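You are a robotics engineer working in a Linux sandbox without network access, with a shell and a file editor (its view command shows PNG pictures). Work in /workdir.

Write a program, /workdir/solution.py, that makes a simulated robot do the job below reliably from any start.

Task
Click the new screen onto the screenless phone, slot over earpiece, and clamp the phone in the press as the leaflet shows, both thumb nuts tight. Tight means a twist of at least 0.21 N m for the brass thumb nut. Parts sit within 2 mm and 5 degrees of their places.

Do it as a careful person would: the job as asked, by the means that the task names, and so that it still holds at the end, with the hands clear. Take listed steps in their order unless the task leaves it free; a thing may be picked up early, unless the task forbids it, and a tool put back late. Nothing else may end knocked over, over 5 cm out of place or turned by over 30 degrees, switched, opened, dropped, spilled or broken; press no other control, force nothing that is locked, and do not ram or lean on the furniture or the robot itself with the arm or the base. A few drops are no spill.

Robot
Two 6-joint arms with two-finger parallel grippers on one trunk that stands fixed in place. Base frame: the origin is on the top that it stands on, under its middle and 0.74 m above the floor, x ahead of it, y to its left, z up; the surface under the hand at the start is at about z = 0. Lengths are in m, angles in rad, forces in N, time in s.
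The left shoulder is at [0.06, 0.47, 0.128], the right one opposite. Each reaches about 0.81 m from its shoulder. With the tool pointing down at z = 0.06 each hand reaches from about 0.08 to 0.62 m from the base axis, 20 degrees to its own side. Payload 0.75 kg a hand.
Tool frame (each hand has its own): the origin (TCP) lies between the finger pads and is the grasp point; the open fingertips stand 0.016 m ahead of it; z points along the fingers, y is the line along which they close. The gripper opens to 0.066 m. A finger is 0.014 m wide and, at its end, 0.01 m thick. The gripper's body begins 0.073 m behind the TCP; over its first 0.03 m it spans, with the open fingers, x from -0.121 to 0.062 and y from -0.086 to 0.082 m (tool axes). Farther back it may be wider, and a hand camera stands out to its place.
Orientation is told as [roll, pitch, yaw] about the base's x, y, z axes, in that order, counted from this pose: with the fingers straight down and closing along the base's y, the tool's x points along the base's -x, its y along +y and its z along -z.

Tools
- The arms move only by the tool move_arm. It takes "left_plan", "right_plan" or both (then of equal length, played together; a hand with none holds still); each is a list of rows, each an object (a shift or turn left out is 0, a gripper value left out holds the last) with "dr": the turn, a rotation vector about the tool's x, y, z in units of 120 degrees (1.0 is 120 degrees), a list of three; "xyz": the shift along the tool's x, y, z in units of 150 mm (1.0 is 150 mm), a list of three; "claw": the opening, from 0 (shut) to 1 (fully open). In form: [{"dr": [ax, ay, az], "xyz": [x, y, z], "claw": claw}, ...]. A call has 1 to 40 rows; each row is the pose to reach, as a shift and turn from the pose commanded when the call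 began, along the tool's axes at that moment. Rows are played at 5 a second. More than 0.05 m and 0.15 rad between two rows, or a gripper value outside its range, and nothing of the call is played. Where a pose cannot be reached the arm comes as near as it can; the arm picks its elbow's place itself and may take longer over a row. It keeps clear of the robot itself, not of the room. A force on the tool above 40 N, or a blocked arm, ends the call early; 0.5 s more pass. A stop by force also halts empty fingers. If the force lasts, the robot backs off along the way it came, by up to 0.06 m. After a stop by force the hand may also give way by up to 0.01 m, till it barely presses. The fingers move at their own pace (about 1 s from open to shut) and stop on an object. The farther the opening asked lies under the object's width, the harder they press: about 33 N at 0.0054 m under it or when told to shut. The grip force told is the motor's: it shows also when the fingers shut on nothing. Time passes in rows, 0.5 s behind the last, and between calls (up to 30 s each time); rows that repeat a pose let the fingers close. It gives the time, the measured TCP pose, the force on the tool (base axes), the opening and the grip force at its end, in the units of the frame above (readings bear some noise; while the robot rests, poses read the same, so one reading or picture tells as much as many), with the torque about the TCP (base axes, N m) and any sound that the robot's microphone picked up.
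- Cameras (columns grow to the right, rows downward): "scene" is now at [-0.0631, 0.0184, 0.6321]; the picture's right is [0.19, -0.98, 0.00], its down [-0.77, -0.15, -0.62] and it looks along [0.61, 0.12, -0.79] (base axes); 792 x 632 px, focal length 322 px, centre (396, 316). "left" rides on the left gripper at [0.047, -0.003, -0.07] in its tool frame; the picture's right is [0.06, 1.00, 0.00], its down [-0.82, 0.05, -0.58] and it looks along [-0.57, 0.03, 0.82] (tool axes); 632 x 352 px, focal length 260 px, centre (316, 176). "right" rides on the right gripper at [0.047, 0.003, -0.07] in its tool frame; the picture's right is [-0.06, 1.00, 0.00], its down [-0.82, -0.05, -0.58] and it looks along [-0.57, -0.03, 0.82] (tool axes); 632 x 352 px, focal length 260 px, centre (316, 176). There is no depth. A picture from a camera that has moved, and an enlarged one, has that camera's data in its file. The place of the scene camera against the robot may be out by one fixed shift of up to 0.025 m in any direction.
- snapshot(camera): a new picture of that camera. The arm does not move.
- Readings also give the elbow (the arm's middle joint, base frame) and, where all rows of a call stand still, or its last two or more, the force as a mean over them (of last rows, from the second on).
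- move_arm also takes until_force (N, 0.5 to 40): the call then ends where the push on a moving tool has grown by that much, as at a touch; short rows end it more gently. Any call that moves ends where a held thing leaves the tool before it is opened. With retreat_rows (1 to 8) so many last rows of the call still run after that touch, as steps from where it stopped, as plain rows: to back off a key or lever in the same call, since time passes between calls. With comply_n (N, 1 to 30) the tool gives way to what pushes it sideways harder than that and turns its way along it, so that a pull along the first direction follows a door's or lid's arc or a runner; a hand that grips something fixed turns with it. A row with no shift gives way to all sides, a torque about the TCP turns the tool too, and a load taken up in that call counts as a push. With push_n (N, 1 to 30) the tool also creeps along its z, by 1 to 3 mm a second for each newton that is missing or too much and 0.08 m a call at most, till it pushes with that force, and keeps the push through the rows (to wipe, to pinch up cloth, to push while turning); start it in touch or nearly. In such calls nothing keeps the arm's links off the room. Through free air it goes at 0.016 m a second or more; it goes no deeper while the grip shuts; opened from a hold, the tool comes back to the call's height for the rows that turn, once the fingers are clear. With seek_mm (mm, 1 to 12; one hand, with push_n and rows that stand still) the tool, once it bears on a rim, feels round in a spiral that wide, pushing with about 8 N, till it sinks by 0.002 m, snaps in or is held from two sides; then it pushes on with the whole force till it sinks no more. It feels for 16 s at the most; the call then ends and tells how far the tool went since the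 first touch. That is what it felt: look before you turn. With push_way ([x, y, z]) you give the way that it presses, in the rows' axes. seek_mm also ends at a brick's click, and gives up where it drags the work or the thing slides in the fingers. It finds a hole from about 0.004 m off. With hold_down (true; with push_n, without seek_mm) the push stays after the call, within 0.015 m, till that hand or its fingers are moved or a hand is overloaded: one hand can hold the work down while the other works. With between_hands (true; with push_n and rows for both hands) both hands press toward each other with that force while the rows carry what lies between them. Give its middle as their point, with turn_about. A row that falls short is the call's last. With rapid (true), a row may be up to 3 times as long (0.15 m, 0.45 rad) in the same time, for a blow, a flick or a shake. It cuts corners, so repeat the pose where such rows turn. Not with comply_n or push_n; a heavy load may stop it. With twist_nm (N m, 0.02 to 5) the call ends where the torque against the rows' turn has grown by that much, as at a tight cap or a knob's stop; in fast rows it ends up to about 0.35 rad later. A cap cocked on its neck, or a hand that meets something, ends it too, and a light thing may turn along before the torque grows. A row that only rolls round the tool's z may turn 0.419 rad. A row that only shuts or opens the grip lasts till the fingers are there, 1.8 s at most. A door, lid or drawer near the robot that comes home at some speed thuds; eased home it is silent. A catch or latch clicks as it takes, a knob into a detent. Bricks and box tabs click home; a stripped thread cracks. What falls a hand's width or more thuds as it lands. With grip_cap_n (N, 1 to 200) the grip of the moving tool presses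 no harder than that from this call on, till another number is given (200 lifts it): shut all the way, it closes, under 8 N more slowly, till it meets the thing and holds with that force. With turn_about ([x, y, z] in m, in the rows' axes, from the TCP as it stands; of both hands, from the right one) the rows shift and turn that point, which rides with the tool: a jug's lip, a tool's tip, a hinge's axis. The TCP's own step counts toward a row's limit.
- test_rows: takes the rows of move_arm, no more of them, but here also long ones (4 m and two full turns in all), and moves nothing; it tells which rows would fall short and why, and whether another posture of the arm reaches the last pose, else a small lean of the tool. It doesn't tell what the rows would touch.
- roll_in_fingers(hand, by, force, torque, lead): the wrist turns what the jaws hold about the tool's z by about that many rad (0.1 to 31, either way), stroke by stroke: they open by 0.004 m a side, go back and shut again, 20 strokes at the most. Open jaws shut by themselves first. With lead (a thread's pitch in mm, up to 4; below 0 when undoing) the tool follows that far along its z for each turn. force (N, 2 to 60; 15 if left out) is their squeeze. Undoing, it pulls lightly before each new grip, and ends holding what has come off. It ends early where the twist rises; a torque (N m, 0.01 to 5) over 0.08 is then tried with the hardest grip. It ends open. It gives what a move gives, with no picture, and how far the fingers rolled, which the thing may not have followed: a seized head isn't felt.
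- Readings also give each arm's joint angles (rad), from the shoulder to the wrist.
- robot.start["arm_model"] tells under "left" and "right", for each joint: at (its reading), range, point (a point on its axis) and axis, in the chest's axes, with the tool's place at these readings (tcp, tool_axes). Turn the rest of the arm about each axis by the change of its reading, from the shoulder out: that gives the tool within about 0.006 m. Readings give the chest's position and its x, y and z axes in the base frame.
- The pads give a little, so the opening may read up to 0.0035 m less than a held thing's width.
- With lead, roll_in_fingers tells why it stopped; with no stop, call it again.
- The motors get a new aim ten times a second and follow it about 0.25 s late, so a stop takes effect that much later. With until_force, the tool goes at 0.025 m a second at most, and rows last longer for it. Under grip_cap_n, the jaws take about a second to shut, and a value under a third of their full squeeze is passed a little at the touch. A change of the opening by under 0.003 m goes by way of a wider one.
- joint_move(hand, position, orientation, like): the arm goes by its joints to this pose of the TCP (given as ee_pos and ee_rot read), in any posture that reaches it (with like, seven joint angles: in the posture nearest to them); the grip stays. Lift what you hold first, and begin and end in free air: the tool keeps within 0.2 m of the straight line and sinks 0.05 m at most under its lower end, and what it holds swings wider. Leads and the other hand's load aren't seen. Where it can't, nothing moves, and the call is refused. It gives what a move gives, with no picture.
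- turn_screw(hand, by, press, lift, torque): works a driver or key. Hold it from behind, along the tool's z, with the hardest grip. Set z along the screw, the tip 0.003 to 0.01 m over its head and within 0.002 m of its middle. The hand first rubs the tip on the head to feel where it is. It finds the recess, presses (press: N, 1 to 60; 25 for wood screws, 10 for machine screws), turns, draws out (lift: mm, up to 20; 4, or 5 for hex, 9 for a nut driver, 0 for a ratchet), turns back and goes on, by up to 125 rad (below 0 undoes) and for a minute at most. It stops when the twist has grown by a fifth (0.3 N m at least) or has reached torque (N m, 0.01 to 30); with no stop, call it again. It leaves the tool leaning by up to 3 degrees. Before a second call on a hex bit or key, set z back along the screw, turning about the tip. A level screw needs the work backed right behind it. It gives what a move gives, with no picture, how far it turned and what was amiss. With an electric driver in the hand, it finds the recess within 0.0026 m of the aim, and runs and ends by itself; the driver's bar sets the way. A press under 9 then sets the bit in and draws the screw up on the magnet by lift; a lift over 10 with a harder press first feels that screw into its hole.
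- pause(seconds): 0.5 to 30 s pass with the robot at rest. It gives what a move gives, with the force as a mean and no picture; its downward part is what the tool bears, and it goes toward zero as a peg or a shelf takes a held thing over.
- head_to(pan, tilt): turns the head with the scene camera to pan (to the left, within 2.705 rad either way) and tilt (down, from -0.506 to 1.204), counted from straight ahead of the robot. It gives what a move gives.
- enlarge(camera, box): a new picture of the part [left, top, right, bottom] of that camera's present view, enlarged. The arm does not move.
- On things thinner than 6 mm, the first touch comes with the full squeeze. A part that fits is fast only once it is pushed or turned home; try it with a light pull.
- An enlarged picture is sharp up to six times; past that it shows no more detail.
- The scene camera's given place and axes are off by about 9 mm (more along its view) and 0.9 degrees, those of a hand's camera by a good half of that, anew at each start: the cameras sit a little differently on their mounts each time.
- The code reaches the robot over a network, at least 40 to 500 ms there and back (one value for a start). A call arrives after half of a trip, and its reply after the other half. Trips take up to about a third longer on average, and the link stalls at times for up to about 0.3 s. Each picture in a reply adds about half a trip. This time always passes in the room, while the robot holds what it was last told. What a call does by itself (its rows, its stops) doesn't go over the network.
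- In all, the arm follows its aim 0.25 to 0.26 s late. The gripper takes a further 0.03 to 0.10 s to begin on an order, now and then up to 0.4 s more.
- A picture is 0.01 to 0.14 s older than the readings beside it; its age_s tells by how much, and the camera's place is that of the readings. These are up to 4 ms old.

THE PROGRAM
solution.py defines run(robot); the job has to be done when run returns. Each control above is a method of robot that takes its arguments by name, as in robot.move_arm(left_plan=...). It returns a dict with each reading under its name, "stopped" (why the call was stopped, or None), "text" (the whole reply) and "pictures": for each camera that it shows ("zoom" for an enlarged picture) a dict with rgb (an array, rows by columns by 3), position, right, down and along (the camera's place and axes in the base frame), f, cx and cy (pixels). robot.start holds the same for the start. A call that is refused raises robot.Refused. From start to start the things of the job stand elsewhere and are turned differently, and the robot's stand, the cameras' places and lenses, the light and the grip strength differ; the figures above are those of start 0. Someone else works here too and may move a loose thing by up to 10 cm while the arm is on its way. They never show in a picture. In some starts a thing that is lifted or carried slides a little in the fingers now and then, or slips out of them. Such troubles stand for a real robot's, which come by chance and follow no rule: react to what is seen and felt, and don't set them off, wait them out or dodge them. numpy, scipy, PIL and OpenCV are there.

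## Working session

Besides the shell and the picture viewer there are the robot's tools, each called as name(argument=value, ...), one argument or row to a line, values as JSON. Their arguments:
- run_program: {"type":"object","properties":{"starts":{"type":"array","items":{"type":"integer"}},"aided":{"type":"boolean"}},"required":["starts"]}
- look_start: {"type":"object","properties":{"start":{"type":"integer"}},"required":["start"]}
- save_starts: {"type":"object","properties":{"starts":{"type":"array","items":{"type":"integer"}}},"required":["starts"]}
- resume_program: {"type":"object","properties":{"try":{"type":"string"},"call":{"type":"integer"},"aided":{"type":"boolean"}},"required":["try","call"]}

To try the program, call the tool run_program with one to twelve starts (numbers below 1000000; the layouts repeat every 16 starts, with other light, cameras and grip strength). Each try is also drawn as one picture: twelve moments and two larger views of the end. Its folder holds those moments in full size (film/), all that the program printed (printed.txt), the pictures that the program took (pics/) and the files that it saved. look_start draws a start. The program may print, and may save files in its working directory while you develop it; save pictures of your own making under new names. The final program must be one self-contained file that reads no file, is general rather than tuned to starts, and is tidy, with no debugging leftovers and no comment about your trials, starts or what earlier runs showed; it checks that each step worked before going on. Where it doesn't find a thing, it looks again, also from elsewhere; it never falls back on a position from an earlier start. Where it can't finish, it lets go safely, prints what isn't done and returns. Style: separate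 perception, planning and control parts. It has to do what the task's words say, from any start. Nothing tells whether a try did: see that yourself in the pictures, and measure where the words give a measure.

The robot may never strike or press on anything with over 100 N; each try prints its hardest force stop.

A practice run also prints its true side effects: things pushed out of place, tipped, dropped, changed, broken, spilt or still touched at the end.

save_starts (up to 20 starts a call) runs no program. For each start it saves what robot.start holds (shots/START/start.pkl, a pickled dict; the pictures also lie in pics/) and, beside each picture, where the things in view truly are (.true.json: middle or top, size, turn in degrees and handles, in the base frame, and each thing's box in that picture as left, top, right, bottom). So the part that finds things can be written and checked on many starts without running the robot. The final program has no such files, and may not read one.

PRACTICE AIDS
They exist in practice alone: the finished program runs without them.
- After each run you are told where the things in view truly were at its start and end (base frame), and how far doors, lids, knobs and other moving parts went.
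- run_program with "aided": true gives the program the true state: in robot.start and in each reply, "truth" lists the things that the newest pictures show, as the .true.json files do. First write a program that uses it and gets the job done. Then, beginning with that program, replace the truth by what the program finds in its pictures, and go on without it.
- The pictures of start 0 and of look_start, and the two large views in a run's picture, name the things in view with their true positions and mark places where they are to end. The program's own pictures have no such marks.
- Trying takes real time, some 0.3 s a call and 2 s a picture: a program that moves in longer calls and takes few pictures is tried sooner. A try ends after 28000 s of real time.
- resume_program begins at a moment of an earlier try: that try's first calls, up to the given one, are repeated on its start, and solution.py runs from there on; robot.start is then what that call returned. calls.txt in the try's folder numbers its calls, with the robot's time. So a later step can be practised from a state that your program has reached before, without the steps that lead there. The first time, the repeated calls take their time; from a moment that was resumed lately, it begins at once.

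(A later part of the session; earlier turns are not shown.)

```bash
cd /workdir && cat src/e_control.py
```

```text
# =============================================================================
# Control
# =============================================================================

DOWN = np.diag([-1.0, 1.0, -1.0, 1.0])
JOINTS = [0, 1, 3, 4, 5, 6]
WAIST, SHOULDER, ROLL = 0, 1, 5
TRAVEL_HEIGHT = 0.115


class Chain:
    """The kinematics of one arm."""

    def __init__(self, start, side):
        model, chest = start['arm_model'][side], np.array(start['chest position'])
        self.at = np.array(model['at'])[JOINTS]
        self.limits = np.array(model['range'])[JOINTS]
        self.points = np.array(model['point'])[JOINTS] + chest
        self.axes = np.array(model['axis'])[JOINTS]
        self.axes /= np.linalg.norm(self.axes, axis=1, keepdims=True)
        self.home = pose(model['tcp'] + chest, Rotation.from_matrix(np.array(model['tool_axes']).T).as_rotvec())
        self.shoulder = self.points[SHOULDER]
        self.clockwise = -np.sign(self.axes[ROLL, 2])
        self.wrist = apply(inv(self.home), self.points[4])

    def forward(self, q):
        """The tool's pose and its Jacobian, in the tool's axes."""
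        T, points, axes = np.eye(4), [], []
        for point, axis, angle in zip(self.points, self.axes, q - self.at):
            points.append(apply(T, point))
            axes.append(T[:3, :3] @ axis)
            turn = pose(turn=axis * angle)
            turn[:3, 3] = point - turn[:3, :3] @ point
            T = T @ turn
        T, axes = T @ self.home, np.array(axes)
        return T, np.vstack([(np.cross(axes, T[:3, 3] - points) @ T[:3, :3]).T, (axes @ T[:3, :3]).T])

    def pose(self, q):
        return self.forward(q)[0]

    def inverse(self, T, q=None):
        q = self.guess(T) if q is None else q.copy()
        for _ in range(30):
            now, J = self.forward(q)
            miss = between(now, T)
            if norm(miss) < 1e-6:
                break
            step = np.linalg.solve(J.T @ J + 1e-5 * np.eye(6), J.T @ miss)
            q += step * min(1, 0.4 / np.abs(step).max())
        return q

    def guess(self, T):
        """The start posture, with the waist and the roll turned toward a pose."""
        (x0, y0), (x1, y1) = (self.points[4] - self.shoulder)[:2], (apply(T, self.wrist) - self.shoulder)[:2]
        swing = wrap(np.arctan2(y1, x1) - np.arctan2(y0, x0))
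        q = self.at.copy()
        q[WAIST] += swing * np.sign(self.axes[WAIST, 2])
        q[ROLL] = wrap(q[ROLL] - self.clockwise * (yaw_of(T) - yaw_of(self.home) - swing))
        return q

    def stretch(self, T):
        """The distance from the shoulder to the wrist with the tool at a pose."""
        return norm(apply(T, self.wrist) - self.shoulder)

    def radius(self, q):
        return norm((self.pose(q)[:3, 3] - self.shoulder)[:2])


class HandError:
    """Learns how the true hand differs from its reading: by joint offsets, a shift, and a local rest."""

    OFFSETS = np.array([0.012, 0.012, 0.012, 0.025, 0.025, 0.04])
    LOCAL, OLD, NEW = spread(2, 2, 0.7, 0.7), spread(1.5, 1.5, 0.6, 0.6), spread(0.02, 0.02, 0.01, 0.01)

    def __init__(self, chain):
        self.chain = chain
        self.places, self.errors, self.weights = [], [], None

    def describe(self, q):
        T, J = self.chain.forward(q)
        return q, np.c_[J * self.OFFSETS, np.vstack([T[:3, :3].T * 5 * MM, np.zeros((3, 3))])]

    def covariance(self, a, b):
        return a[1] @ b[1].T + np.exp(-(norm(a[0] - b[0]) / 0.5) ** 2) * np.diag(self.LOCAL ** 2)

    def learn(self, q, error):
        older = [k for k, place in enumerate(self.places) if norm(place[0] - q) > 0.06][-25:]
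        self.places = [self.places[k] for k in older] + [self.describe(q)]
        self.errors = [self.errors[k] for k in older] + [error]
        K = np.block([[self.covariance(a, b) for b in self.places] for a in self.places])
        noise = np.concatenate([self.OLD] * len(older) + [self.NEW])
        self.weights = np.linalg.solve(K + np.diag(noise ** 2), np.concatenate(self.errors))

    def at(self, q):
        if not self.places:
            return np.zeros(6)
        here = self.describe(q)
        return np.hstack([self.covariance(here, place) for place in self.places]) @ self.weights


class Arm:
    """Moves one soft arm so that its true hand comes to the pose asked for.

    The joints sag, stick and then jump. Each aim therefore leads its joint by
    the friction, and fine moves are repeated until the readings are right.
    """

    JUMP = 0.002

    def __init__(self, robot, side, sounds):
        self.robot, self.side, self.sounds = robot, side, sounds
        self.chain = Chain(robot.start, side)
        self.error = HandError(self.chain)
        self.hand = Body('hand', gripper_shape())
        self.blades = [Body('blade', blade_shape(k), parent=self.hand) for k in (-1, 1)]
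        self.bulk = [self.hand] + self.blades
        self.q = np.array(robot.start[side + '_joint angles'])[JOINTS]
        self.reply = None
        self.read(robot.start)
        self.aim, self.bias, self.load = self.q.copy(), np.zeros(6), 0.0
        self.camera = Body('camera', parent=self.hand)
        self.camera.put(camera_pose(robot.start['pictures'][side]))
        self.mount = self.camera.local
        self.finger_views = []
        self.calibrate_camera(View(robot.start['pictures'][side], self.camera))
        self.parked = False

    # ----- readings -----

    def read(self, reply):
        if reply is not self.reply:
            self.sounds += re.findall('[a-z]+', reply.get('heard') or '')
        self.reply = reply
        turn = Rotation.from_euler('xyz', reply[self.side + '_ee_rot']).as_rotvec()
        self.q = self.chain.inverse(pose(reply[self.side + '_ee_pos'], turn) @ DOWN,
                                    np.array(reply[self.side + '_joint angles'])[JOINTS])
        self.gap = reply[self.side + '_finger_gap']
        self.hand.local = self.true_pose(self.q)
        for k, blade in zip((-1, 1), self.blades):
            blade.local = pose((0, k * self.gap / 2, 0))

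    def true_pose(self, q):
        return moved(self.chain.pose(q), self.error.at(q))

    def joints_for(self, T, near=None):
        q = self.chain.inverse(T, near)
        for _ in range(3):
            q = self.chain.inverse(T @ inv(moved(np.eye(4), self.error.at(q))), q)
        return q

    def learn(self):
        """Take the hand's present, measured pose as true."""
        self.error.learn(self.q, between(self.chain.pose(self.q), self.hand.world))

    def picture(self):
        return View(self.robot.snapshot(camera=self.side)['pictures'][self.side], self.camera)

    def calibrate_camera(self, view):
        """Find how the camera sits on the hand, from the fingers that it sees."""
        fingers = [Body('finger', finger_shape(k), blade.local, self.hand) for k, blade in zip((-1, 1), self.blades)]
        self.finger_views += [(view, finger) for finger in fingers]
        self.camera.local = self.mount
        Fit(self.finger_views, {self.camera: spread(4.5, 5, 0.35, 0.35)}, []).search((4, 2, 1)).refine()

    # ----- moves -----

    def sag(self, q):
        T = self.chain.pose(q)
        outward = (T[:3, 3] - self.chain.shoulder)[:2]
        lean = T[:2, 2] @ outward / norm(outward)
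        shoulder = (42 + 6.5 * self.load) * norm(outward) - 2.5
        return np.array([0, shoulder, 8.5 + 0.8 * self.load, 0, 8 * lean, 0]) * 1e-3 + self.bias

    def friction(self, q):
        return np.array([2.3, 3.5 + 23 * self.chain.radius(q), 7.5, 3.5, 4, 4]) * 1e-3

    def command(self, control, **arguments):
        try:
            self.read(control(**arguments))
        except self.robot.Refused as refusal:
            raise Trouble('the %s arm refused a move (%s)' % (self.side, refusal))

    def play(self, aims, claw=None, **options):
        """Send joint aims as rows. A stop is a trouble unless the options ask for one."""
        self.parked = False
        for k in range(0, len(aims), 40):
            origin, rows = self.chain.pose(self.aim), []
            for aim in aims[k:k + 40]:
                step = between(origin, self.chain.pose(aim))
                rows.append({'xyz': (step[:3] / 0.15).tolist(), 'dr': (step[3:] / (120 * DEG)).tolist()})
            if claw is not None:
                rows[0]['claw'] = claw
            self.command(self.robot.move_arm, **{self.side + '_plan': rows}, **options)
            self.aim = aim
            if 'out of reach' in self.reply['text']:
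                self.aim = self.q - self.sag(self.q)
                raise Trouble('the %s arm does not reach' % self.side)
            if self.reply['stopped']:
                self.aim = self.q.copy()
                if not options:
                    raise Trouble('the %s arm was %s' % (self.side, self.reply['stopped']))
                return

    def spaced(self, aims, stride):
        """The aims with others between them, so that no row is too long."""
        out, last = [], self.aim
        for aim in aims:
            step = between(self.chain.pose(last), self.chain.pose(aim))
            count = int(max(norm(step[:3]) / stride, norm(step[3:]) / 0.12, np.abs(aim - last).max() / 0.12)) + 1
            out += [last + (aim - last) * (k + 1) / count for k in range(count)]
            last = aim
        return out

    def follow(self, way, stride, claw=None, rest=True, **options):
        """Go along joint readings. At the end the aim lets the joints rest, unless they are to push on."""
        aims, anchor, sense = [], self.q, np.zeros(6)
        for q in way:
            moves = np.abs(q - anchor) > 0.0012
            sense, anchor = np.where(moves, np.sign(q - anchor), sense), np.where(moves, q, anchor)
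            aims.append(q - self.sag(q) + sense * self.friction(q))
        last = way[-1] - self.sag(way[-1]) if rest else aims[-1]
        self.play(self.spaced(aims, stride) + [aims[-1], last], claw, **options)

    def line(self, start, target, stride):
        """Joint readings along the straight way from a posture to a pose."""
        origin, way = self.true_pose(start), [start]
        step = between(origin, target)
        count = int(max(norm(step[:3]) / stride, norm(step[3:]) / 0.1)) + 1
        for k in range(count):
            way.append(self.joints_for(moved(origin, step * (k + 1) / count), way[-1]))
        return way[1:]

    def go(self, *targets, stride=14 * MM, **options):
        """Go straight to each pose in turn."""
        way = [self.q]
        for target in targets:
            way += self.line(way[-1], target, stride)
        self.follow(way[1:], 30 * MM, **options)

    def travel(self, target, claw=None):
        """Up, across above everything and clear of the mast, and down to a pose."""
        here = self.hand.world
        rise = self.line(self.q, raised(here, max(TRAVEL_HEIGHT - here[2, 3], 0)), 10 * MM)
        top = self.joints_for(raised(target, max(TRAVEL_HEIGHT - target[2, 3], 0)))
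        way = list(rise)
        for goal in (self.clear_of_mast(rise[-1]), self.clear_of_mast(top), top):
            start = way[-1]
            count = int(np.abs(goal - start).max() / 0.02)
            way += [self.kept_high(start + (goal - start) * (k + 1) / count) for k in range(count)]
        way += [top] + self.line(top, target, 20 * MM)
        self.follow(self.thinned(way), 40 * MM, claw)

    def thinned(self, way):
        """The way with as few rows as a calm pace allows."""
        out = [way[0]]
        for q, after in zip(way[1:], way[2:]):
            step = between(self.chain.pose(out[-1]), self.chain.pose(after))
            if norm(step[:3]) > 32 * MM or norm(step[3:]) > 0.115:
                out.append(q)
        return out + [way[-1]]

    def clear_of_mast(self, q):
        q = q.copy()
        while norm(self.chain.pose(q)[:2, 3]) < 0.21:
            q[WAIST] -= 0.02
        return q

    def kept_high(self, q):
        lack = max(TRAVEL_HEIGHT - self.true_pose(q)[2, 3], 0)
        return q - np.eye(6)[SHOULDER] * lack / self.chain.radius(q)

    def park(self):
        """Go out of the way, to where the arm hides nothing."""
        if self.parked:
            return
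        place = pose((0.3, self.chain.shoulder[1], 0.22)) @ DOWN
        if self.hand.world[2, 3] < 0.2:
            self.travel(place)
        self.command(self.robot.joint_move, hand=self.side, position=place[:3, 3].tolist(), orientation=[0, 0, 0])
        self.aim, self.parked = self.chain.inverse(place, self.q), True

    def nudge(self, miss):
        """Lessen miss(q), a vector in m, with the joints that promise most for their jumps."""
        now = miss(self.q)
        J = np.array([miss(self.q + 1e-3 * unit) - now for unit in np.eye(6)]).T / 1e-3
        options = []
        for chosen in list(product((False, True), repeat=6))[1:]:
            step, part = np.zeros(6), J[:, chosen]
            step[list(chosen)] = -np.linalg.solve(part.T @ part + 4e-4 * np.eye(sum(chosen)), part.T @ now)
            if np.all(np.abs(step[list(chosen)]) > 0.0013):
                options.append((norm(now + J @ step) ** 2 + norm(part * self.JUMP) ** 2, step))
        if options:
            step = min(options, key=lambda option: option[0])[1]
            goal = self.q + step
            self.follow([goal], 30 * MM)
            self.bias += 0.2 * (step != 0) * np.clip(self.q - goal, -0.005, 0.005)

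    def settle(self, miss, good, tries):
        """Nudge until good(miss) holds."""
        for _ in range(tries):
            if good(miss(self.q)):
                return True
            self.nudge(miss)
        return good(miss(self.q))

    def by_shoulder(self, q, height):
        """The posture that lies higher by the shoulder's turn alone."""
        return q - np.eye(6)[SHOULDER] * height / self.chain.radius(q)

    def sink(self, depth, **options):
        """Go down by the shoulder alone, while the other joints stick where they are."""
        self.follow([self.by_shoulder(self.q, -depth * k) for k in (0.3, 0.65, 1)], 30 * MM, **options)

    @property
    def wound(self):
        """How far the wrist is rolled from its middle, clockwise from above."""
        return self.chain.clockwise * self.q[ROLL]

    @property
    def roll_lag(self):
        """How far the wrist's roll trails its aim, clockwise from above."""
        return self.chain.clockwise * self.aim[ROLL] - self.wound

    def roll_to(self, angle, pace=0.4, **options):
        """Turn the hand about its own axis."""
        turn = np.eye(6)[ROLL] * (self.chain.clockwise * angle - self.aim[ROLL])
        count = int(norm(turn) / pace) + 1
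        self.play([self.aim + turn * (k + 1) / count for k in range(count)], **options)

    def grip(self, gap):
        """Open to a gap, or shut with 0."""
        self.play([self.aim], claw=min(gap / FULL_GAP, 1.0))
```

```bash
cd /workdir && cat src/f_plan.py
```

```text
# =============================================================================
# Planning
# =============================================================================

Move = namedtuple('Move', 'cost arm source grasp goal')

# Of each part: how high the fingertips stand over its underside when they hold it,
# how high its underside lies in the press, and its weight (N).
Handling = namedtuple('Handling', 'bite seat weight')
HANDLING = {'mould': Handling(2.5 * MM, 14 * MM, 1.0), 'phone': Handling(1.5 * MM, 22 * MM, 0.8),
            'screen': Handling(-1.3 * MM, 28.5 * MM, 0.2), 'pad': Handling(2.5 * MM, 29.5 * MM, 1.1),
            'plate': Handling(3 * MM, 37.5 * MM, 3.0), 'nut': Handling(6 * MM, 55.3 * MM, 0.7)}
PLATE_TOP = 47.5 * MM
LONGEST_STRETCH = 0.59


def opening_for(part):
    return min(part.shape.width + 14 * MM, FULL_GAP)


def grasp_pose(part, yaw, lean, along, bite=None):
    """The tool's pose in a part's axes. A nut is held on the wrist's own axis."""
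    bite = HANDLING[part.name].bite if bite is None else bite
    turn = flat(0, 0, 0, yaw) @ DOWN @ pose(turn=(0, lean, 0))
    middle = apply(turn, FINGER_TIP * (part.shape.symmetry > 0, 1, 1))
    lowest = apply(turn, FINGER_TIP + np.array([[-4.8 * MM, 0, 0], [4.8 * MM, 0, 0]]))[:, 2].min()
    return shifted(turn, (along - middle[0], -middle[1], bite - lowest))


def alike(part, T):
    """All poses in which a part lies just as it does at T."""
    return [T @ flat(0, 0, 0, yaw) for yaw in np.arange(0, 2 * np.pi - 0.01, part.shape.symmetry or 15 * DEG)]


def cloud(shape, spacing=7 * MM):
    """Points all over a shape's solids."""
    points = []
    for corners in shape.corners:
        for k, a in enumerate(corners):
            points += [np.linspace(a, b, int(norm(a - b) / spacing) + 2) for b in corners[:k]]
    return np.unique((np.vstack(points) / (3 * MM)).round(), axis=0) * 3 * MM


def distance_to(body, points):
    local = apply(inv(body.world), points)
    return min((local @ planes[:, :3].T + planes[:, 3]).max(axis=1).min() for planes in body.shape.solids)


class Planner:
    """Chooses the arm and the grasp that take a part from where it is to where it belongs."""

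    LEANS = np.array([0, 5, -5, 10, -10, 15, -15, 20, -20, 25, -25, 30, -30]) * DEG

    def __init__(self, bench, arms):
        self.bench, self.arms = bench, arms
        robot = Shape()
        robot.drum(0, 0, 0, 800, 30)
        robot.drum(0, 0, 0, 25, 60)
        for arm in arms:
            robot.drum(*arm.chain.shoulder[:2] / MM, 0, 160, 75)
        self.robot = Body('robot', robot)
        self.body_points = cloud(gripper_shape())
        self.blade_points = [cloud(blade_shape(k), 4 * MM) for k in (-1, 1)]

    def reach_cost(self, arm, T):
        stretch = arm.chain.stretch(raised(T, max(TRAVEL_HEIGHT - T[2, 3], 0)))
        roll = abs(arm.chain.guess(T)[ROLL])
        if stretch > LONGEST_STRETCH or roll > 2.8:
            return np.inf
        near_leaflet = apply(T, self.body_points[::20])[:, 0].max() - 0.5
        return 80 * max(stretch - 0.56, 0) + 0.3 * roll + 30 * max(near_leaflet, 0)

    @staticmethod
    def joints_allow(arm, T):
        for target in (T, raised(T, max(TRAVEL_HEIGHT - T[2, 3], 0))):
            q = arm.chain.inverse(target)
            inside = np.all((q > arm.chain.limits[:, 0] + 0.08) & (q < arm.chain.limits[:, 1] - 0.08))
            if not inside or norm(between(arm.chain.pose(q), target)) > 1e-4:
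                return False
        return True

    def crowding(self, part, points):
        """The cost of points that come near the other things."""
        middle = points.mean(axis=0)[:2]
        others = [body for body in self.bench.known if body is not part and norm(body.world[:2, 3] - middle) < 0.35]
        return max(5 - min(distance_to(body, points) for body in others + [self.robot]) / MM, 0) ** 2 / 5

    def open_gripper(self, part):
        gap = opening_for(part)
        return np.vstack([self.body_points] + [p + (0, k * gap / 2, 0) for k, p in zip((-1, 1), self.blade_points)])

    def moves(self, part, goals, arms):
        """The possible moves, the cheapest first, as far as reach can tell."""
        found = []
        alongs = {'phone': [0, 15, -15, 30, -30], 'screen': [0, 15, -15, 30, -30], 'nut': [0]}.get(part.name, [0, 12, -12])
        on_ribs = abs(part.world[2, 3] - RIB_TOP) < RIB_TOP / 2
        bite = None if on_ribs else max(HANDLING[part.name].bite, 0.5 * MM)
        sources = alike(part, part.world)
        yaws = (0, np.pi) if part.shape.symmetry > np.pi else (0,)
        for arm, yaw, lean, along in product(arms, yaws, self.LEANS, alongs):
            grasp = grasp_pose(part, yaw, lean, along * MM, bite)
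            starts = sorted((self.reach_cost(arm, T @ grasp), k) for k, T in enumerate(sources))[:8]
            if starts[0][0] < np.inf:
                ends = sorted((self.reach_cost(arm, T @ grasp), k) for k, T in enumerate(goals))[:2]
                awkward = 0.08 * abs(lean) / DEG + 0.06 * abs(along)
                found += [Move(awkward + a + b, arm, sources[k], grasp, goals[j]) for a, k in starts for b, j in ends]
        return sorted((move for move in found if move.cost < np.inf), key=lambda move: move.cost)

    def best(self, part, goals, arms=None, avoid=()):
        """The best move that the joints allow and that leaves room round the gripper, or None."""
        best = None
        for move in self.moves(part, goals, arms or self.arms)[:120]:
            if best is not None and move.cost >= best.cost:
                break
            start, end = move.source @ move.grasp, move.goal @ move.grasp
            if self.joints_allow(move.arm, start) and self.joints_allow(move.arm, end):
                cost = move.cost + self.crowding(part, apply(start, self.open_gripper(part)))
                cost += self.crowding(part, apply(end, self.body_points))
                cost += 1.5 * sum(norm(between(start, tried) * (1, 1, 1, 0.05, 0.05, 0.05)) < 6 * MM for tried in avoid)
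                if best is None or cost < best.cost:
                    best = move._replace(cost=cost)
        return best

    def relay(self, part, goals):
        """A move to a bare spot of the table that lies nearer to both arms, or None."""
        spots = [flat(x, y, 0, yaw) for x in np.arange(0.12, 0.25, 0.02) for y in np.arange(-0.2, 0.21, 0.04)
                 for yaw in ((np.pi / 2, np.pi / 3, 2 * np.pi / 3) if part.shape.symmetry else (0,))]
        spots.sort(key=lambda T: norm(T[:2, 3] - (0.16, 0.3 * goals[0][1, 3])))
        for spot in [T for T in spots if self.bench.is_bare(T, part.shape)][:4]:
            move = self.best(part, alike(part, spot))
            if move is not None:
                return move
        return None

    def touch(self, part, along=0.0):
        """The arm and the tool's pose with which shut fingers press on a part's top."""
        options = []
        for arm, yaw, lean in product(self.arms, np.arange(0, 360, 30) * DEG, self.LEANS):
            T = part.world @ pose((along, 0, 0)) @ grasp_pose(part, yaw, lean, 0, part.shape.top)
            options.append((self.reach_cost(arm, T) + 0.08 * abs(lean) / DEG + 0.3 * abs(np.sin(yaw)), arm, T))
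        options = sorted(options, key=lambda option: option[0])[:12]
        options = [(cost + self.crowding(part, apply(T, self.body_points)), arm, T) for cost, arm, T in options]
        return min(options, key=lambda option: option[0])[1:]

    def turner(self, nut):
        """The arm that reaches a nut best with an upright hand, and that hand's pose in mid-stroke."""
        T = flat(*nut.world[:3, 3], 0) @ grasp_pose(nut, 0, 0, 0)
        arm = min(self.arms, key=lambda arm: arm.chain.stretch(T))
        return arm, T @ pose(turn=(0, 0, -arm.chain.clockwise * arm.chain.guess(T)[ROLL]))
```

```bash
cd /workdir && cat src/g_job.py
```

```text
# =============================================================================
# The job
# =============================================================================

def level_over(body, height):
    """A level pose over a body, at a height above the table."""
    return flat(*body.world[:2, 3], height, yaw_of(body.world))


def demand(condition, complaint):
    if not condition:
        raise Trouble(complaint)


class Handler:
    """Picks parts up and puts them down, with one arm at a time."""

    ATTEMPTS = 7

    def __init__(self, arms, bench, planner):
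        self.arms, self.bench, self.planner = arms, bench, planner

    def make_room_for(self, arm):
        for other in self.arms:
            if other is not arm:
                other.park()

    @staticmethod
    def lookouts(arm):
        """Poses from which a hand's camera sees the arm's side of the bench."""
        side = np.sign(arm.chain.shoulder[1])
        for x, y, yaw in [(0.3, 0.22, -60), (0.3, 0.3, 0), (0.26, 0.42, 40), (0.24, 0.28, -120), (0.2, 0.22, -170)]:
            yield flat(x, side * y, 0.2, side * yaw * DEG) @ DOWN

    def locate(self, part):
        """Find a part anew: with the arms out of the way, and failing that from elsewhere."""
        bench = self.bench
        self.make_room_for(None)
        bench.new_overview()
        if bench.find(part, on_press=True):
            return
        for arm in self.arms:
            self.make_room_for(arm)
            for place in self.lookouts(arm):
                arm.travel(place, claw=1.0)
                bench.new_overview()
                if bench.find(part) or bench.find(part, arm.picture(), on_press=True):
                    return
        raise Trouble('the %s is not to be seen' % part.name)

    # ----- picking up -----

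    def pick(self, part, move):
        arm, bench = move.arm, self.bench
        part.local = move.source
        self.make_room_for(arm)
        over = part.shape.top - HANDLING[part.name].bite + 7 * MM
        along = 0.3 if part.shape.symmetry else 1.0

        def target(height):
            return part.world @ raised(move.grasp, height)

        def bring_to(height, sideways, upward):
            def miss(q):
                T = inv(part.world) @ arm.true_pose(q)
                shift = apply(T, FINGER_TIP) - apply(raised(move.grasp, height), FINGER_TIP)
                return np.r_[shift * (along, 1, sideways / upward), 0.04 * between(move.grasp, T)[3:]]
            arm.settle(miss, lambda m: np.abs(m).max() < sideways, 5)

        arm.travel(raised(target(0), 60 * MM), claw=opening_for(part) / FULL_GAP)
        demand(bench.sight_part(arm, part, wide=True), 'the %s is not where it was' % part.name)
        arm.go(target(over))
        demand(bench.sight_part(arm, part, wide=False), 'the %s is not where it was' % part.name)
        bring_to(over, 1.3 * MM, 4 * MM)
        arm.go(target(0), stride=5 * MM)
        bring_to(0, 1.3 * MM, 1 * MM)
        arm.grip(0)
        demand(self.holds(arm, part), 'the fingers missed the %s' % part.name)
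        part.attach(arm.hand)
        arm.load = HANDLING[part.name].weight

    @staticmethod
    def holds(arm, part):
        return -5 * MM < arm.gap - part.shape.width < 2 * MM

    # ----- putting down -----

    def look_at_held(self, arm, part, wide=False):
        demand(self.holds(arm, part), 'the %s slipped' % part.name)
        demand(self.bench.sight_stack(arm, part, wide), 'the %s is not to be seen in the hand' % part.name)

    def line_up(self, arm, part, entry, height, tolerance=0.6 * MM):
        """Hold the part a little above its entry, so that sinking by the shoulder brings it there."""
        ends = np.array([[-0.42, 0, 0], [0.42, 0, 0]]) * part.shape.length * (part.shape.symmetry > 0)

        def miss(q):
            held = arm.true_pose(q) @ part.local
            above = held[2, 3] - entry()[2, 3]
            off = apply(arm.true_pose(arm.by_shoulder(q, -above)) @ part.local, ends) - apply(entry(), ends)
            return np.r_[off[:, :2].ravel(), 0.3 * (above - height), 0.03 * held[:2, 2]]

        def within(limit):
            return lambda m: max(norm(m[:2]), norm(m[2:4]), *np.abs(m[4:])) < limit

        for _ in range(4):
            arm.settle(miss, within(tolerance), 7)
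            self.look_at_held(arm, part)
            if within(1.25 * tolerance)(miss(arm.q)):
                return
        demand(within(2 * tolerance)(miss(arm.q)), 'the %s does not line up' % part.name)

    def enter(self, arm, part, seat, entry_height):
        """Bring a held part to the press and start it into its place. The first look is from beside."""
        def entry():
            return raised(seat(), entry_height)

        clear = max(STUD_TOP + 8 * MM - entry()[2, 3], 0)
        arm.travel(shifted(entry(), (45 * MM, 0, clear + 7 * MM)) @ inv(part.local))
        self.look_at_held(arm, part, wide=True)
        arm.go(raised(entry(), clear) @ inv(part.local), raised(entry(), 4 * MM) @ inv(part.local))
        for _ in range(3):
            self.line_up(arm, part, entry, 3.5 * MM)
            arm.sink(min(part.world[2, 3] - seat()[2, 3] + 0.5 * MM, 11 * MM))
            if entry_height < 3 * MM:
                return
            self.look_at_held(arm, part)
            ends = apply(part.world, [[-0.42 * part.shape.length, 0, 0], [0.42 * part.shape.length, 0, 0]])
            if ends[:, 2].max() < entry()[2, 3] - 2 * MM:
                return
            arm.go(raised(entry(), 4 * MM) @ inv(part.local))
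            self.look_at_held(arm, part)
        raise Trouble('the %s does not go in' % part.name)

    def slide_down(self, arm, part, seat):
        """Lower a part along the studs. Where it binds, set it straight and go on."""
        def miss(q):
            off = between(seat(), arm.true_pose(q) @ part.local)
            return np.r_[off[:2], 0.05 * off[3:]]

        for attempt in range(4):
            if part.world[2, 3] < seat()[2, 3] + 2.5 * MM:
                return
            if attempt:
                arm.follow([arm.q], 30 * MM)
                self.look_at_held(arm, part)
                arm.settle(miss, lambda m: np.abs(m).max() < 0.6 * MM, 3)
            arm.go(raised(seat(), -0.5 * MM) @ inv(part.local), stride=6 * MM)

    @staticmethod
    def let_go(arm, part):
        part.attach(None)
        arm.grip(arm.gap + 7 * MM)
        arm.load = 0.0
        arm.go(raised(arm.hand.world, 35 * MM))

    def set_down(self, arm, part, place):
        """Lay a held part on the bench."""
        arm.travel(raised(place, 15 * MM) @ inv(part.local))
        arm.go(raised(place, -3 * MM) @ inv(part.local), stride=4 * MM)
        self.let_go(arm, part)

    def back_out(self, part, move):
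        """After a trouble: put the part back if it is still held, and leave the hand empty."""
        arm = move.arm
        try:
            if part.rides_on(arm.hand) and arm.gap > 10 * MM:
                self.set_down(arm, part, move.source)
        except Trouble as trouble:
            print('While putting the %s back: %s' % (part.name, trouble))
        arm.load = 0.0
        arm.grip(opening_for(part))
        self.bench.forget(part)

    # ----- pressing -----

    def press_on(self, part, along, done=lambda: False):
        """Press on a part in the press with shut fingers, harder and harder until done() holds."""
        arm, T = self.planner.touch(part, along)
        self.make_room_for(arm)
        arm.travel(raised(T, 15 * MM), claw=0.0)
        demand(self.bench.sight_stack(arm, part, wide=False), 'the %s is not to be seen in the press' % part.name)
        arm.go(raised(T, 3 * MM))
        arm.settle(lambda q: (arm.true_pose(q) - T)[:2, 3], lambda m: norm(m) < 2 * MM, 2)
        for depth in (10 * MM, 13 * MM):
            arm.sink(depth, rest=False)
            if done():
                break
        arm.go(raised(T, 30 * MM))
        demand(self.bench.sight_stack(arm, part, wide=False), 'the %s is not to be seen in the press' % part.name)

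    def press_home(self, part, seat):
        """Press on the higher end of a part that hangs on the studs. Tells whether it sits then."""
        for _ in range(2):
            if self.sits(part, seat) or norm((part.world - seat)[:2, 3]) > 3 * MM or part.world[2, 3] > STUD_TOP - 5 * MM:
                break
            self.press_on(part, 45 * MM * np.clip(part.world[2, 0] / (2 * DEG), -1, 1))
        return self.sits(part, seat)

    # ----- whole moves -----

    @staticmethod
    def sits(part, seat):
        off = min((between(T, part.world) for T in alike(part, seat)), key=lambda off: abs(off[5]))
        level = norm(off[3:5]) < (2 if part.shape.symmetry else 8) * DEG
        return level and norm(off[:2]) < 1.6 * MM and abs(off[2]) < 2 * MM and (abs(off[5]) < 3 * DEG or not part.shape.symmetry)

    def install(self, part, seat, entry_height):
        """Bring a part to its seat. After a trouble, begin again from wherever it has got to."""
        bench, tried = self.bench, []
        for _ in range(self.ATTEMPTS):
            if part not in bench.known:
                self.locate(part)
            move = self.planner.best(part, alike(part, seat()), avoid=tried)
            direct = move is not None
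            move = move or self.planner.relay(part, [seat()])
            demand(move is not None, 'the %s is out of reach' % part.name)
            tried.append(move.source @ move.grasp)
            try:
                self.pick(part, move)
                if not direct:
                    self.set_down(move.arm, part, move.goal)
                    bench.forget(part)
                elif self.place(move.arm, part, seat, inv(seat()) @ move.goal, entry_height):
                    bench.stack.append(part)
                    return
            except Trouble as trouble:
                print('Trying again: %s.' % trouble)
                self.back_out(part, move)
        raise Trouble('the %s does not come to its place' % part.name)

    def place(self, arm, part, seat, turn, entry_height):
        """Put a held part in the press. Tells whether it sits."""
        self.enter(arm, part, lambda: seat() @ turn, entry_height)
        if entry_height > 10 * MM:
            self.slide_down(arm, part, lambda: seat() @ turn)
        self.let_go(arm, part)
        part.local = raised(part.local, max(seat()[2, 3] - part.world[2, 3], -3 * MM))
        demand(self.bench.sight_stack(arm, part, wide=False), 'the %s is not to be seen in the press' % part.name)
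        return self.press_home(part, seat()) if entry_height > 10 * MM else self.sits(part, seat())


class Turner:
    """Runs the nuts down their studs and tightens them, by strokes of the wrist."""

    STROKE, SMALL_STEP, FINE_STEP = 4.7, 0.17, 0.025
    WRIST_STIFFNESS, WRIST_PLAY = 8.5, 0.006
    BEARING, TIGHT, FIRM = 0.2, 0.28, 0.36
    ROOM, SEEN_DOWN = 0.55 * MM, 2.8 * MM

    def __init__(self, bench, planner, handler):
        self.bench, self.planner, self.handler = bench, planner, handler

    def on_stud(self, k, height):
        return level_over(self.bench.press, height) @ pose((k * STUD_X, 0, 0))

    def stand_upright(self, nut, height):
        nut.local = self.on_stud(np.sign(apply(inv(self.bench.press.world), nut.world[:3, 3])[0]), height)

    def seen_height(self, arm, nut):
        """How high the pictures show a nut above the plate."""
        counted = nut.local
        seen = self.bench.sight_nut(arm, nut)
        height, nut.local = nut.world[2, 3] - PLATE_TOP, counted
        demand(seen, 'a nut is not on its stud')
        return height

    def centre_on(self, arm, nut):
        """Set the wrist's own axis on the nut's."""
        def miss(q):
            T = arm.true_pose(q)
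            return np.r_[(apply(T, (0, 0, 13 * MM)) - apply(nut.world, (0, 0, 8.8 * MM))) * (1, 1, 0.4), 0.04 * T[:2, 2]]

        arm.settle(miss, lambda m: np.abs(m).max() < 0.6 * MM, 6)

    def go_to(self, nut, look=True):
        """Bring open fingers round a nut on its stud."""
        arm, T = self.planner.turner(nut)
        if norm((arm.hand.world - T)[:3, 3]) > 5 * MM:
            self.handler.make_room_for(arm)
            arm.travel(raised(T, 20 * MM), claw=40 * MM / FULL_GAP)
            if look:
                self.seen_height(arm, nut)
            arm.go(T, stride=6 * MM)
        self.centre_on(arm, nut)
        return arm

    def twist(self, arm):
        """The twist on the nut, from the wrist's reading and from how far it trails its aim."""
        return (arm.reply[arm.side + '_torque'][2] + self.WRIST_STIFFNESS * (arm.roll_lag - self.WRIST_PLAY)) / 2

    def release(self, arm, nut, start):
        turned = arm.wound - start
        arm.roll_to(arm.wound)
        arm.grip(37 * MM)
        nut.local = raised(nut.local, -turned * THREAD_LEAD)

    def spin(self, arm, nut, angle):
        """Turn a free nut, clockwise or back. Tells whether it ran all the way."""
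        count = int(np.ceil(abs(angle) / self.STROKE))
        for k in range(count):
            arm.roll_to(-angle / count / 2)
            arm.grip(0)
            demand(self.handler.holds(arm, nut), 'the fingers missed a nut')
            arm.roll_to(angle / count / 2, twist_nm=self.BEARING)
            stopped = arm.reply['stopped']
            self.release(arm, nut, -angle / count / 2)
            if stopped or k % 2 or k == count - 1:
                arm.roll_to(0)
                self.centre_on(arm, nut)
            if stopped:
                return False
        return True

    def run_down(self, nut):
        """Run a nut that lies on its thread down until it is just short of the plate."""
        self.stand_upright(nut, HANDLING['nut'].seat)
        arm = self.go_to(nut)
        for _ in range(4):
            free = self.spin(arm, nut, (nut.world[2, 3] - PLATE_TOP - self.ROOM) / THREAD_LEAD)
            height = self.seen_height(arm, nut)
            if height < self.SEEN_DOWN:
                self.stand_upright(nut, PLATE_TOP + self.ROOM)
                return
            self.stand_upright(nut, PLATE_TOP + height - 1 * MM)
            self.centre_on(arm, nut)
            if not free:
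                self.spin(arm, nut, -np.pi)
        raise Trouble('a nut does not run down')

    def turn_on(self, nut, angle, look):
        """Turn a nut on in small steps, and firmly once it bears. Gives the greatest twist."""
        arm = self.go_to(nut, look)
        aim = start = -angle / 2
        arm.roll_to(start)
        arm.grip(0)
        demand(self.handler.holds(arm, nut), 'the fingers missed a nut')
        twists = [0.0]
        while max(twists) < self.BEARING and aim < angle / 2 - self.FINE_STEP:
            aim += min(self.SMALL_STEP, angle / 2 - aim)
            arm.roll_to(aim)
            twists.append(self.twist(arm))
        while self.BEARING <= max(twists) < self.FIRM and aim < angle / 2 + 0.5:
            aim += self.FINE_STEP
            arm.roll_to(aim)
            twists.append(self.twist(arm))
        self.release(arm, nut, start)
        self.stand_upright(nut, max(nut.world[2, 3], PLATE_TOP - 0.5 * MM))
        return max(twists)

    def tighten(self, nuts):
        """Turn the nuts by turns, so that the plate stays level, until each withstands the twist."""
        loose = list(nuts)
        for lap in range(20):
            angle = 4 * self.SMALL_STEP if len(loose) > 1 and lap < 10 else 12 * self.SMALL_STEP
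            loose = [nut for nut in loose if self.turn_on(nut, angle, look=lap % 4 == 3) < self.TIGHT]
            if not loose:
                loose = [nut for nut in nuts if self.turn_on(nut, self.FINE_STEP * 2, look=False) < self.TIGHT]
            if not loose:
                return
        raise Trouble('a nut does not come tight')


class Job:
    """The steps of the leaflet."""

    def __init__(self, robot):
        self.robot, self.sounds = robot, []
        self.arms = [Arm(robot, side, self.sounds) for side in ('left', 'right')]
        self.bench = Bench(robot, self.arms)
        self.planner = Planner(self.bench, self.arms)
        self.handler = Handler(self.arms, self.bench, self.planner)
        self.turner = Turner(self.bench, self.planner, self.handler)

    def get_ready(self):
        bench = self.bench
        self.handler.make_room_for(None)
        bench.survey()
        x, y = bench.press.world[:2, 3]
        for arm, beside, height in [(self.arms[0], 0.13, 0.16), (self.arms[1], -0.13, 0.16), (self.arms[0], 0.09, 0.2)]:
            self.handler.make_room_for(arm)
            arm.travel(flat(x, y + beside, height, -np.sign(beside) * np.pi / 2) @ DOWN)
            if bench.align_with_arm(arm):
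                return
        raise Trouble('the hand cameras do not find the press')

    def hang_on_studs(self, part):
        height = HANDLING[part.name].seat
        self.handler.install(part, lambda: level_over(self.bench.press, height), STUD_TOP - height)

    def fit_mould(self):
        self.hang_on_studs(self.bench.mould)

    def fit_phone(self):
        mould = self.bench.mould
        turn = flat(0, 0, 0, 0 if np.sin(yaw_of(mould.world)) < 0 else np.pi)
        self.handler.install(self.bench.phone, lambda: level_over(mould, HANDLING['phone'].seat) @ turn, 4 * MM)

    def lay_screen(self):
        self.handler.install(self.bench.screen, lambda: level_over(self.bench.phone, HANDLING['screen'].seat + 1 * MM), 0.5 * MM)

    def clicked(self):
        return [sound for sound in self.sounds if sound in ('snap', 'pop')][-1:] == ['snap']

    def click_screen(self):
        screen = self.bench.screen
        for _ in range(3):
            for along in (0, 35 * MM, -35 * MM):
                self.handler.press_on(screen, along, self.clicked)
                if self.clicked():
                    return
            print('Trying again: the screen does not click.')
            self.bench.stack.remove(screen)
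            self.lay_screen()
        raise Trouble('the screen does not click')

    def fit_pad(self):
        self.hang_on_studs(self.bench.pad)

    def fit_plate(self):
        self.hang_on_studs(self.bench.plate)

    def pair_nuts(self):
        """Each nut with the stud that it is brought to most easily."""
        for nut in self.bench.nuts:
            if nut not in self.bench.known:
                self.handler.locate(nut)

        def cost(nut, k):
            move = self.planner.best(nut, alike(nut, self.turner.on_stud(k, HANDLING['nut'].seat)))
            return 20 if move is None else move.cost

        return min((list(zip(self.bench.nuts, sides)) for sides in ((1, -1), (-1, 1))),
                   key=lambda pairs: sum(cost(*pair) for pair in pairs))

    def fit_nuts(self):
        height = HANDLING['nut'].seat
        for nut, k in self.pair_nuts():
            self.handler.install(nut, lambda: self.turner.on_stud(k, height), STUD_TOP - height)
            self.turner.run_down(nut)

    def tighten_nuts(self):
        self.turner.tighten(self.bench.nuts)

    def steps(self):
        return [('look at the bench', self.get_ready), ('put the mould on the studs', self.fit_mould),
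                ('lay the phone in the mould', self.fit_phone), ('lay the screen on the phone', self.lay_screen),
                ('click the screen on', self.click_screen), ('lay the pad on', self.fit_pad),
                ('lay the plate on', self.fit_plate), ('run the nuts down', self.fit_nuts),
                ('tighten the nuts', self.tighten_nuts)]

    def withdraw(self):
        """Open the fingers and take the hands away."""
        for arm in self.arms:
            try:
                if not arm.parked:
                    arm.grip(max(arm.gap + 7 * MM, 40 * MM))
                arm.park()
            except Trouble as trouble:
                print('While withdrawing: %s.' % trouble)


def run(robot):
    job = Job(robot)
    steps = job.steps()
    for k, (_, step) in enumerate(steps):
        try:
            step()
        except Trouble as trouble:
            print('Stopped: %s. Not done: %s.' % (trouble, ', '.join(name for name, _ in steps[k:])))
            break
    job.withdraw()
```

```bash
cd /workdir && cat dev/debug.py dev/brief.sh dev/tw.sh; ls runs; nproc
```

```text
# ---- development only ----
import pickle as _pickle, time as _time, os as _os, traceback as _tb, sys as _sys
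np.set_printoptions(precision=2, suppress=True, linewidth=200)
_n = {'calls': 0, 'pic': 0, 't0': _time.time()}
_log = []
def _say(*a):
    print('[%3d %4.0fs]' % (_n['calls'], _time.time() - _n['t0']), *a, flush=True)
def _p(T):
    r = Rotation.from_matrix(T[:3, :3]).as_euler('xyz', degrees=True)
    return '(%.1f %.1f %.1f | %.1f %.1f %.1f)' % (*(T[:3, 3] * 1e3), *r)
def _d(v):
    return '(%.2f %.2f %.2f | %.2f %.2f %.2f)' % (*(v[:3] * 1e3), *(v[3:] / DEG))
class _Robot:
    def __init__(s, r): s._r = r; s.start = r.start; s.Refused = r.Refused
    def __getattr__(s, k):
        if k.startswith('_'): raise AttributeError(k)
        f = getattr(s._r, k)
        def g(**kw):
            out = f(**kw); _n['calls'] += 1
            t = out.get('text', '')
            extra = [l for l in t.split('\n') if not l.startswith(('clock', 'left_', 'right_', 'chest', 'head pan', 'left joints allow', 'right joints allow', 'stops so far'))]
            if out.get('stopped') or out.get('heard') or (k not in ('snapshot', 'enlarge') and any(extra)): _say('   ', k, 'stopped:', out.get('stopped'), extra)
            return out
        return g
def _draw(fit, tag):
    views = []
    for v, _ in fit.pairs:
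        if v not in views: views.append(v)
    ims = []
    for v in views:
        im = cv2.resize(np.clip(v.rgb[:, :, ::-1], 0, 255).astype(np.uint8), None, fx=1.5, fy=1.5, interpolation=cv2.INTER_CUBIC)
        for s in fit.sights:
            if s.view is v:
                good = (s.trust > 0) & (np.abs(s.misses()) < np.maximum(0.9, 0.35 * s.per_mm))
                for p, g in zip(s.pixels, good):
                    q = (p + 0.5) * 1.5 - 0.5
                    cv2.circle(im, (int(q[0] * 16), int(q[1] * 16)), 16, (255, 255, 0) if g else (255, 0, 255), -1, cv2.LINE_AA, 4)
        ims.append(im)
    w = max(i.shape[1] for i in ims)
    cv2.imwrite('fit_%03d_%s.jpg' % (_n['calls'], tag), np.vstack([np.pad(i, ((0, 0), (0, w - i.shape[1]), (0, 0))) for i in ims]), [1, 88])
_last = {}
def _wrap(cls, name, after=None, before=None):
    f = getattr(cls, name)
    def g(self, *a, **k):
        b = before(self, *a, **k) if before else None
        out = f(self, *a, **k)
        if after: after(self, out, b, *a, **k)
        return out
    setattr(cls, name, g)
_wrap(Fit, 'refine', lambda s, o, b, *a, **k: _last.update(fit=s))
def _agree(fit):
    return ' '.join('%s%s:%.2f/%d' % ('c.' if s.view.camera.parent else 'f.', s.body.name, s.agreement(), len(s.edges)) for s in fit.sights if len(s.edges) >= 8)
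def _sight_before(s, arm, *a, **k):
    part = a[0] if a else None
    return arm.hand.world.copy(), (part.local.copy() if part else None)
def _sight_after(tag):
    def f(s, out, b, arm, *a, **k):
        fit = _last['fit']; _draw(fit, tag); part = a[0] if a else None
        _say(tag, part.name if part else '', out, k, 'hand moved', _d(between(b[0], arm.hand.world)), 'err', _d(arm.error.at(arm.q)))
        _say('      ', _agree(fit))
        if tag == 'nut': _say('       nut in press', _p(inv(s.press.world) @ part.world), 'moved', _d(between(b[1], part.local)))
        if tag == 'stack':
            _say('       part moved', _d(between(b[1], part.local)), 'in press', _p(inv(s.press.world) @ part.world), 'in hand', _p(DOWN @ inv(arm.hand.world) @ part.world))
            far = [v for v, _ in fit.pairs if v.camera is s.scene]; close = [v for v, _ in fit.pairs if v.camera is not s.scene]
            if far and out and False:
                T0 = part.world.copy(); f2 = Fit([(far[0], part)] + [(far[0], x) for x in s.stack if x is not part], {part: spread(20, 20, 5, 5 if part.shape.symmetry else .01), s.scene: spread(5, 5, 1, 1)}, s.blockers()).refine((1, .8, .5, .5))
                _say('       scene-only shift (base)', (part.world - T0)[:3, 3] * 1e3, 'rot', between(T0, part.world)[3:] / DEG); f2.undo()
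        if tag == 'part':
            _say('       tip in part', apply(inv(part.world) @ arm.hand.world, FINGER_TIP) * 1e3)
    return f
_wrap(Bench, 'sight_part', _sight_after('part'), _sight_before)
_wrap(Bench, 'sight_stack', _sight_after('stack'), _sight_before)
_wrap(Bench, 'sight_nut', _sight_after('nut'), _sight_before)
_wrap(Bench, 'align_with_arm', _sight_after('align'), _sight_before)
_wrap(Bench, 'find', lambda s, o, b, part, *a, **k: (_draw(_last['fit'], 'find') if o is not None else 0, _say('find', part.name, o is not None, _p(part.world), _agree(_last['fit']))))
_wrap(Bench, 'survey', lambda s, o, b: [_say('  ', x.name, _p(x.world)) for x in s.known])
def _played(s, out, b, aims, claw=None, **k):
    _log.append((s.side, _n['calls'], _sys._getframe(2).f_code.co_name, np.array(aims), s.q.copy(), s.bias.copy(), s.reply[s.side + '_force']))
    _say('   ', s.side[0], '/'.join(_sys._getframe(i).f_code.co_name for i in (2, 3, 4) if _sys._getframe(i).f_code.co_name not in ('g', 'follow')), len(aims), 'rows; at', _p(s.hand.world @ DOWN), 'lag', np.round((s.q - s.aim - s.sag(s.q)) * 1e3, 1), 'F', s.reply[s.side + '_force'], 'Tz', s.reply[s.side + '_torque'][2], 'gap %.1f' % (s.gap * 1e3))
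_wrap(Arm, 'play', _played)
_wrap(Planner, 'best', lambda s, o, b, part, *a, **k: _say('plan', part.name, None if o is None else (round(o.cost, 2), o.arm.side, 'grasp', _p(o.grasp @ DOWN), 'goal', _p(o.goal))))
_wrap(Turner, 'twist', lambda s, o, b, arm: _say('      twist %.2f wound %.3f lag %.3f Tz %.2f' % (o, arm.wound, arm.roll_lag, arm.reply[arm.side + '_torque'][2])))
_wrap(Turner, 'turn_on', lambda s, o, b, nut, *a, **k: _say('TURN', s.bench.nuts.index(nut), a, '%.2f' % o, 'z %.2f' % (nut.world[2, 3] * 1e3)))
def _save(job, k):
    robots = [(o, o.robot) for o in [job, job.bench] + job.arms]
    for o, _ in robots: o.robot = None
    keep = job.bench.overview._maps; job.bench.overview._maps = {}
    for a in job.arms:
        a.reply = {x: y for x, y in a.reply.items() if x != 'pictures'}
        for v, _ in a.finger_views: v._maps = {}
    class P(_pickle.Pickler):
        def reducer_override(s, o):
            if isinstance(o, type) and o.__name__ in globals() and globals()[o.__name__] is o and o.__module__ == Job.__module__: return eval, (o.__name__,)
            return NotImplemented
    with open('state_%d.pkl' % k, 'wb') as f: P(f).dump(job)
    for o, r in robots: o.robot = r
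    _say('=== saved state', k, 'at call', _n['calls'])
def _load(path, robot):
    class U(_pickle.Unpickler):
        def find_class(s, m, n):
            if n == 'eval': return lambda x: globals()[x]
            return super().find_class(m, n)
    job = U(open(path, 'rb')).load()
    for o in [job, job.bench] + job.arms: o.robot = robot
    return job
def run(robot):
    robot = _Robot(robot); first = 0
    if RESUME:
        job = _load('/workdir/runs/%s/state_%d.pkl' % RESUME[:2], robot); first = RESUME[1]; _n['calls'] = RESUME[2]
        job.planner = Planner(job.bench, job.arms)
        if not hasattr(job, 'sounds'):
            job.sounds = ['snap']
            for a in job.arms: a.sounds = job.sounds; a.load = 0.0; a.hand.shape = gripper_shape()
            for n in job.bench.nuts: n.shape = nut_shape()
        for a in job.arms: a.chain.clockwise = -np.sign(a.chain.axes[ROLL, 2])
        job.handler = Handler(job.arms, job.bench, job.planner)
        job.turner = Turner(job.bench, job.planner, job.handler)
    else:
        job = Job(robot)
        for a in job.arms: _say(a.side, 'mount', _d(between(a.mount, a.camera.local)))
    try:
        if 'experiment' in globals(): first = experiment(job)
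        if first is None: return
        for k, (name, step) in enumerate(job.steps()):
            if k < first or k > LAST: continue
            _say('=== step', k, name); step(); _save(job, k + 1)
        if LAST > 50: job.withdraw()
    except Trouble:
        print(_tb.format_exc()); job.withdraw()
    except Exception:
        print(_tb.format_exc())
    finally:
        print('SOUNDS', job.sounds, 'calls', _n['calls'], 'real %.0f' % (_time.time() - _n['t0']))
        _pickle.dump(_log, open('log.pkl', 'wb'))
#!/bin/bash
# brief.sh run_folder : the main events of a try
grep -E "=== step|Trying|While|Stopped|Trouble|heard|stopped: [a-z]|TURN|SOUNDS| False |plan |Error" runs/$1/printed.txt | cut -c1-${2:-170}
#!/bin/bash
grep -E "twist |TURN|heard" runs/$1/printed.txt | awk '/twist/{for(i=1;i<=NF;i++) if($i=="twist") printf "%s@%s ", $(i+1), $(i+3)} /heard/{printf "<%s> ", $NF} /TURN/{sub(/.*TURN/,"TURN"); print " => " $0}'
002_start0
003_start0
004_start0
005_start0
006_start0
007_start0
007_start8
008_start0
009_start0
010_start0
011_start0
011_start5
012_start0
013_start0
014_start0
015_start0
016_start0
017_start0
018_start0
019_start0
020_start0
021_start0
022_start0
023_start0
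024_start0
025_start0
026_start0
027_start0
028_start0
029_start1
029_start2
029_start3
029_start4
2
```

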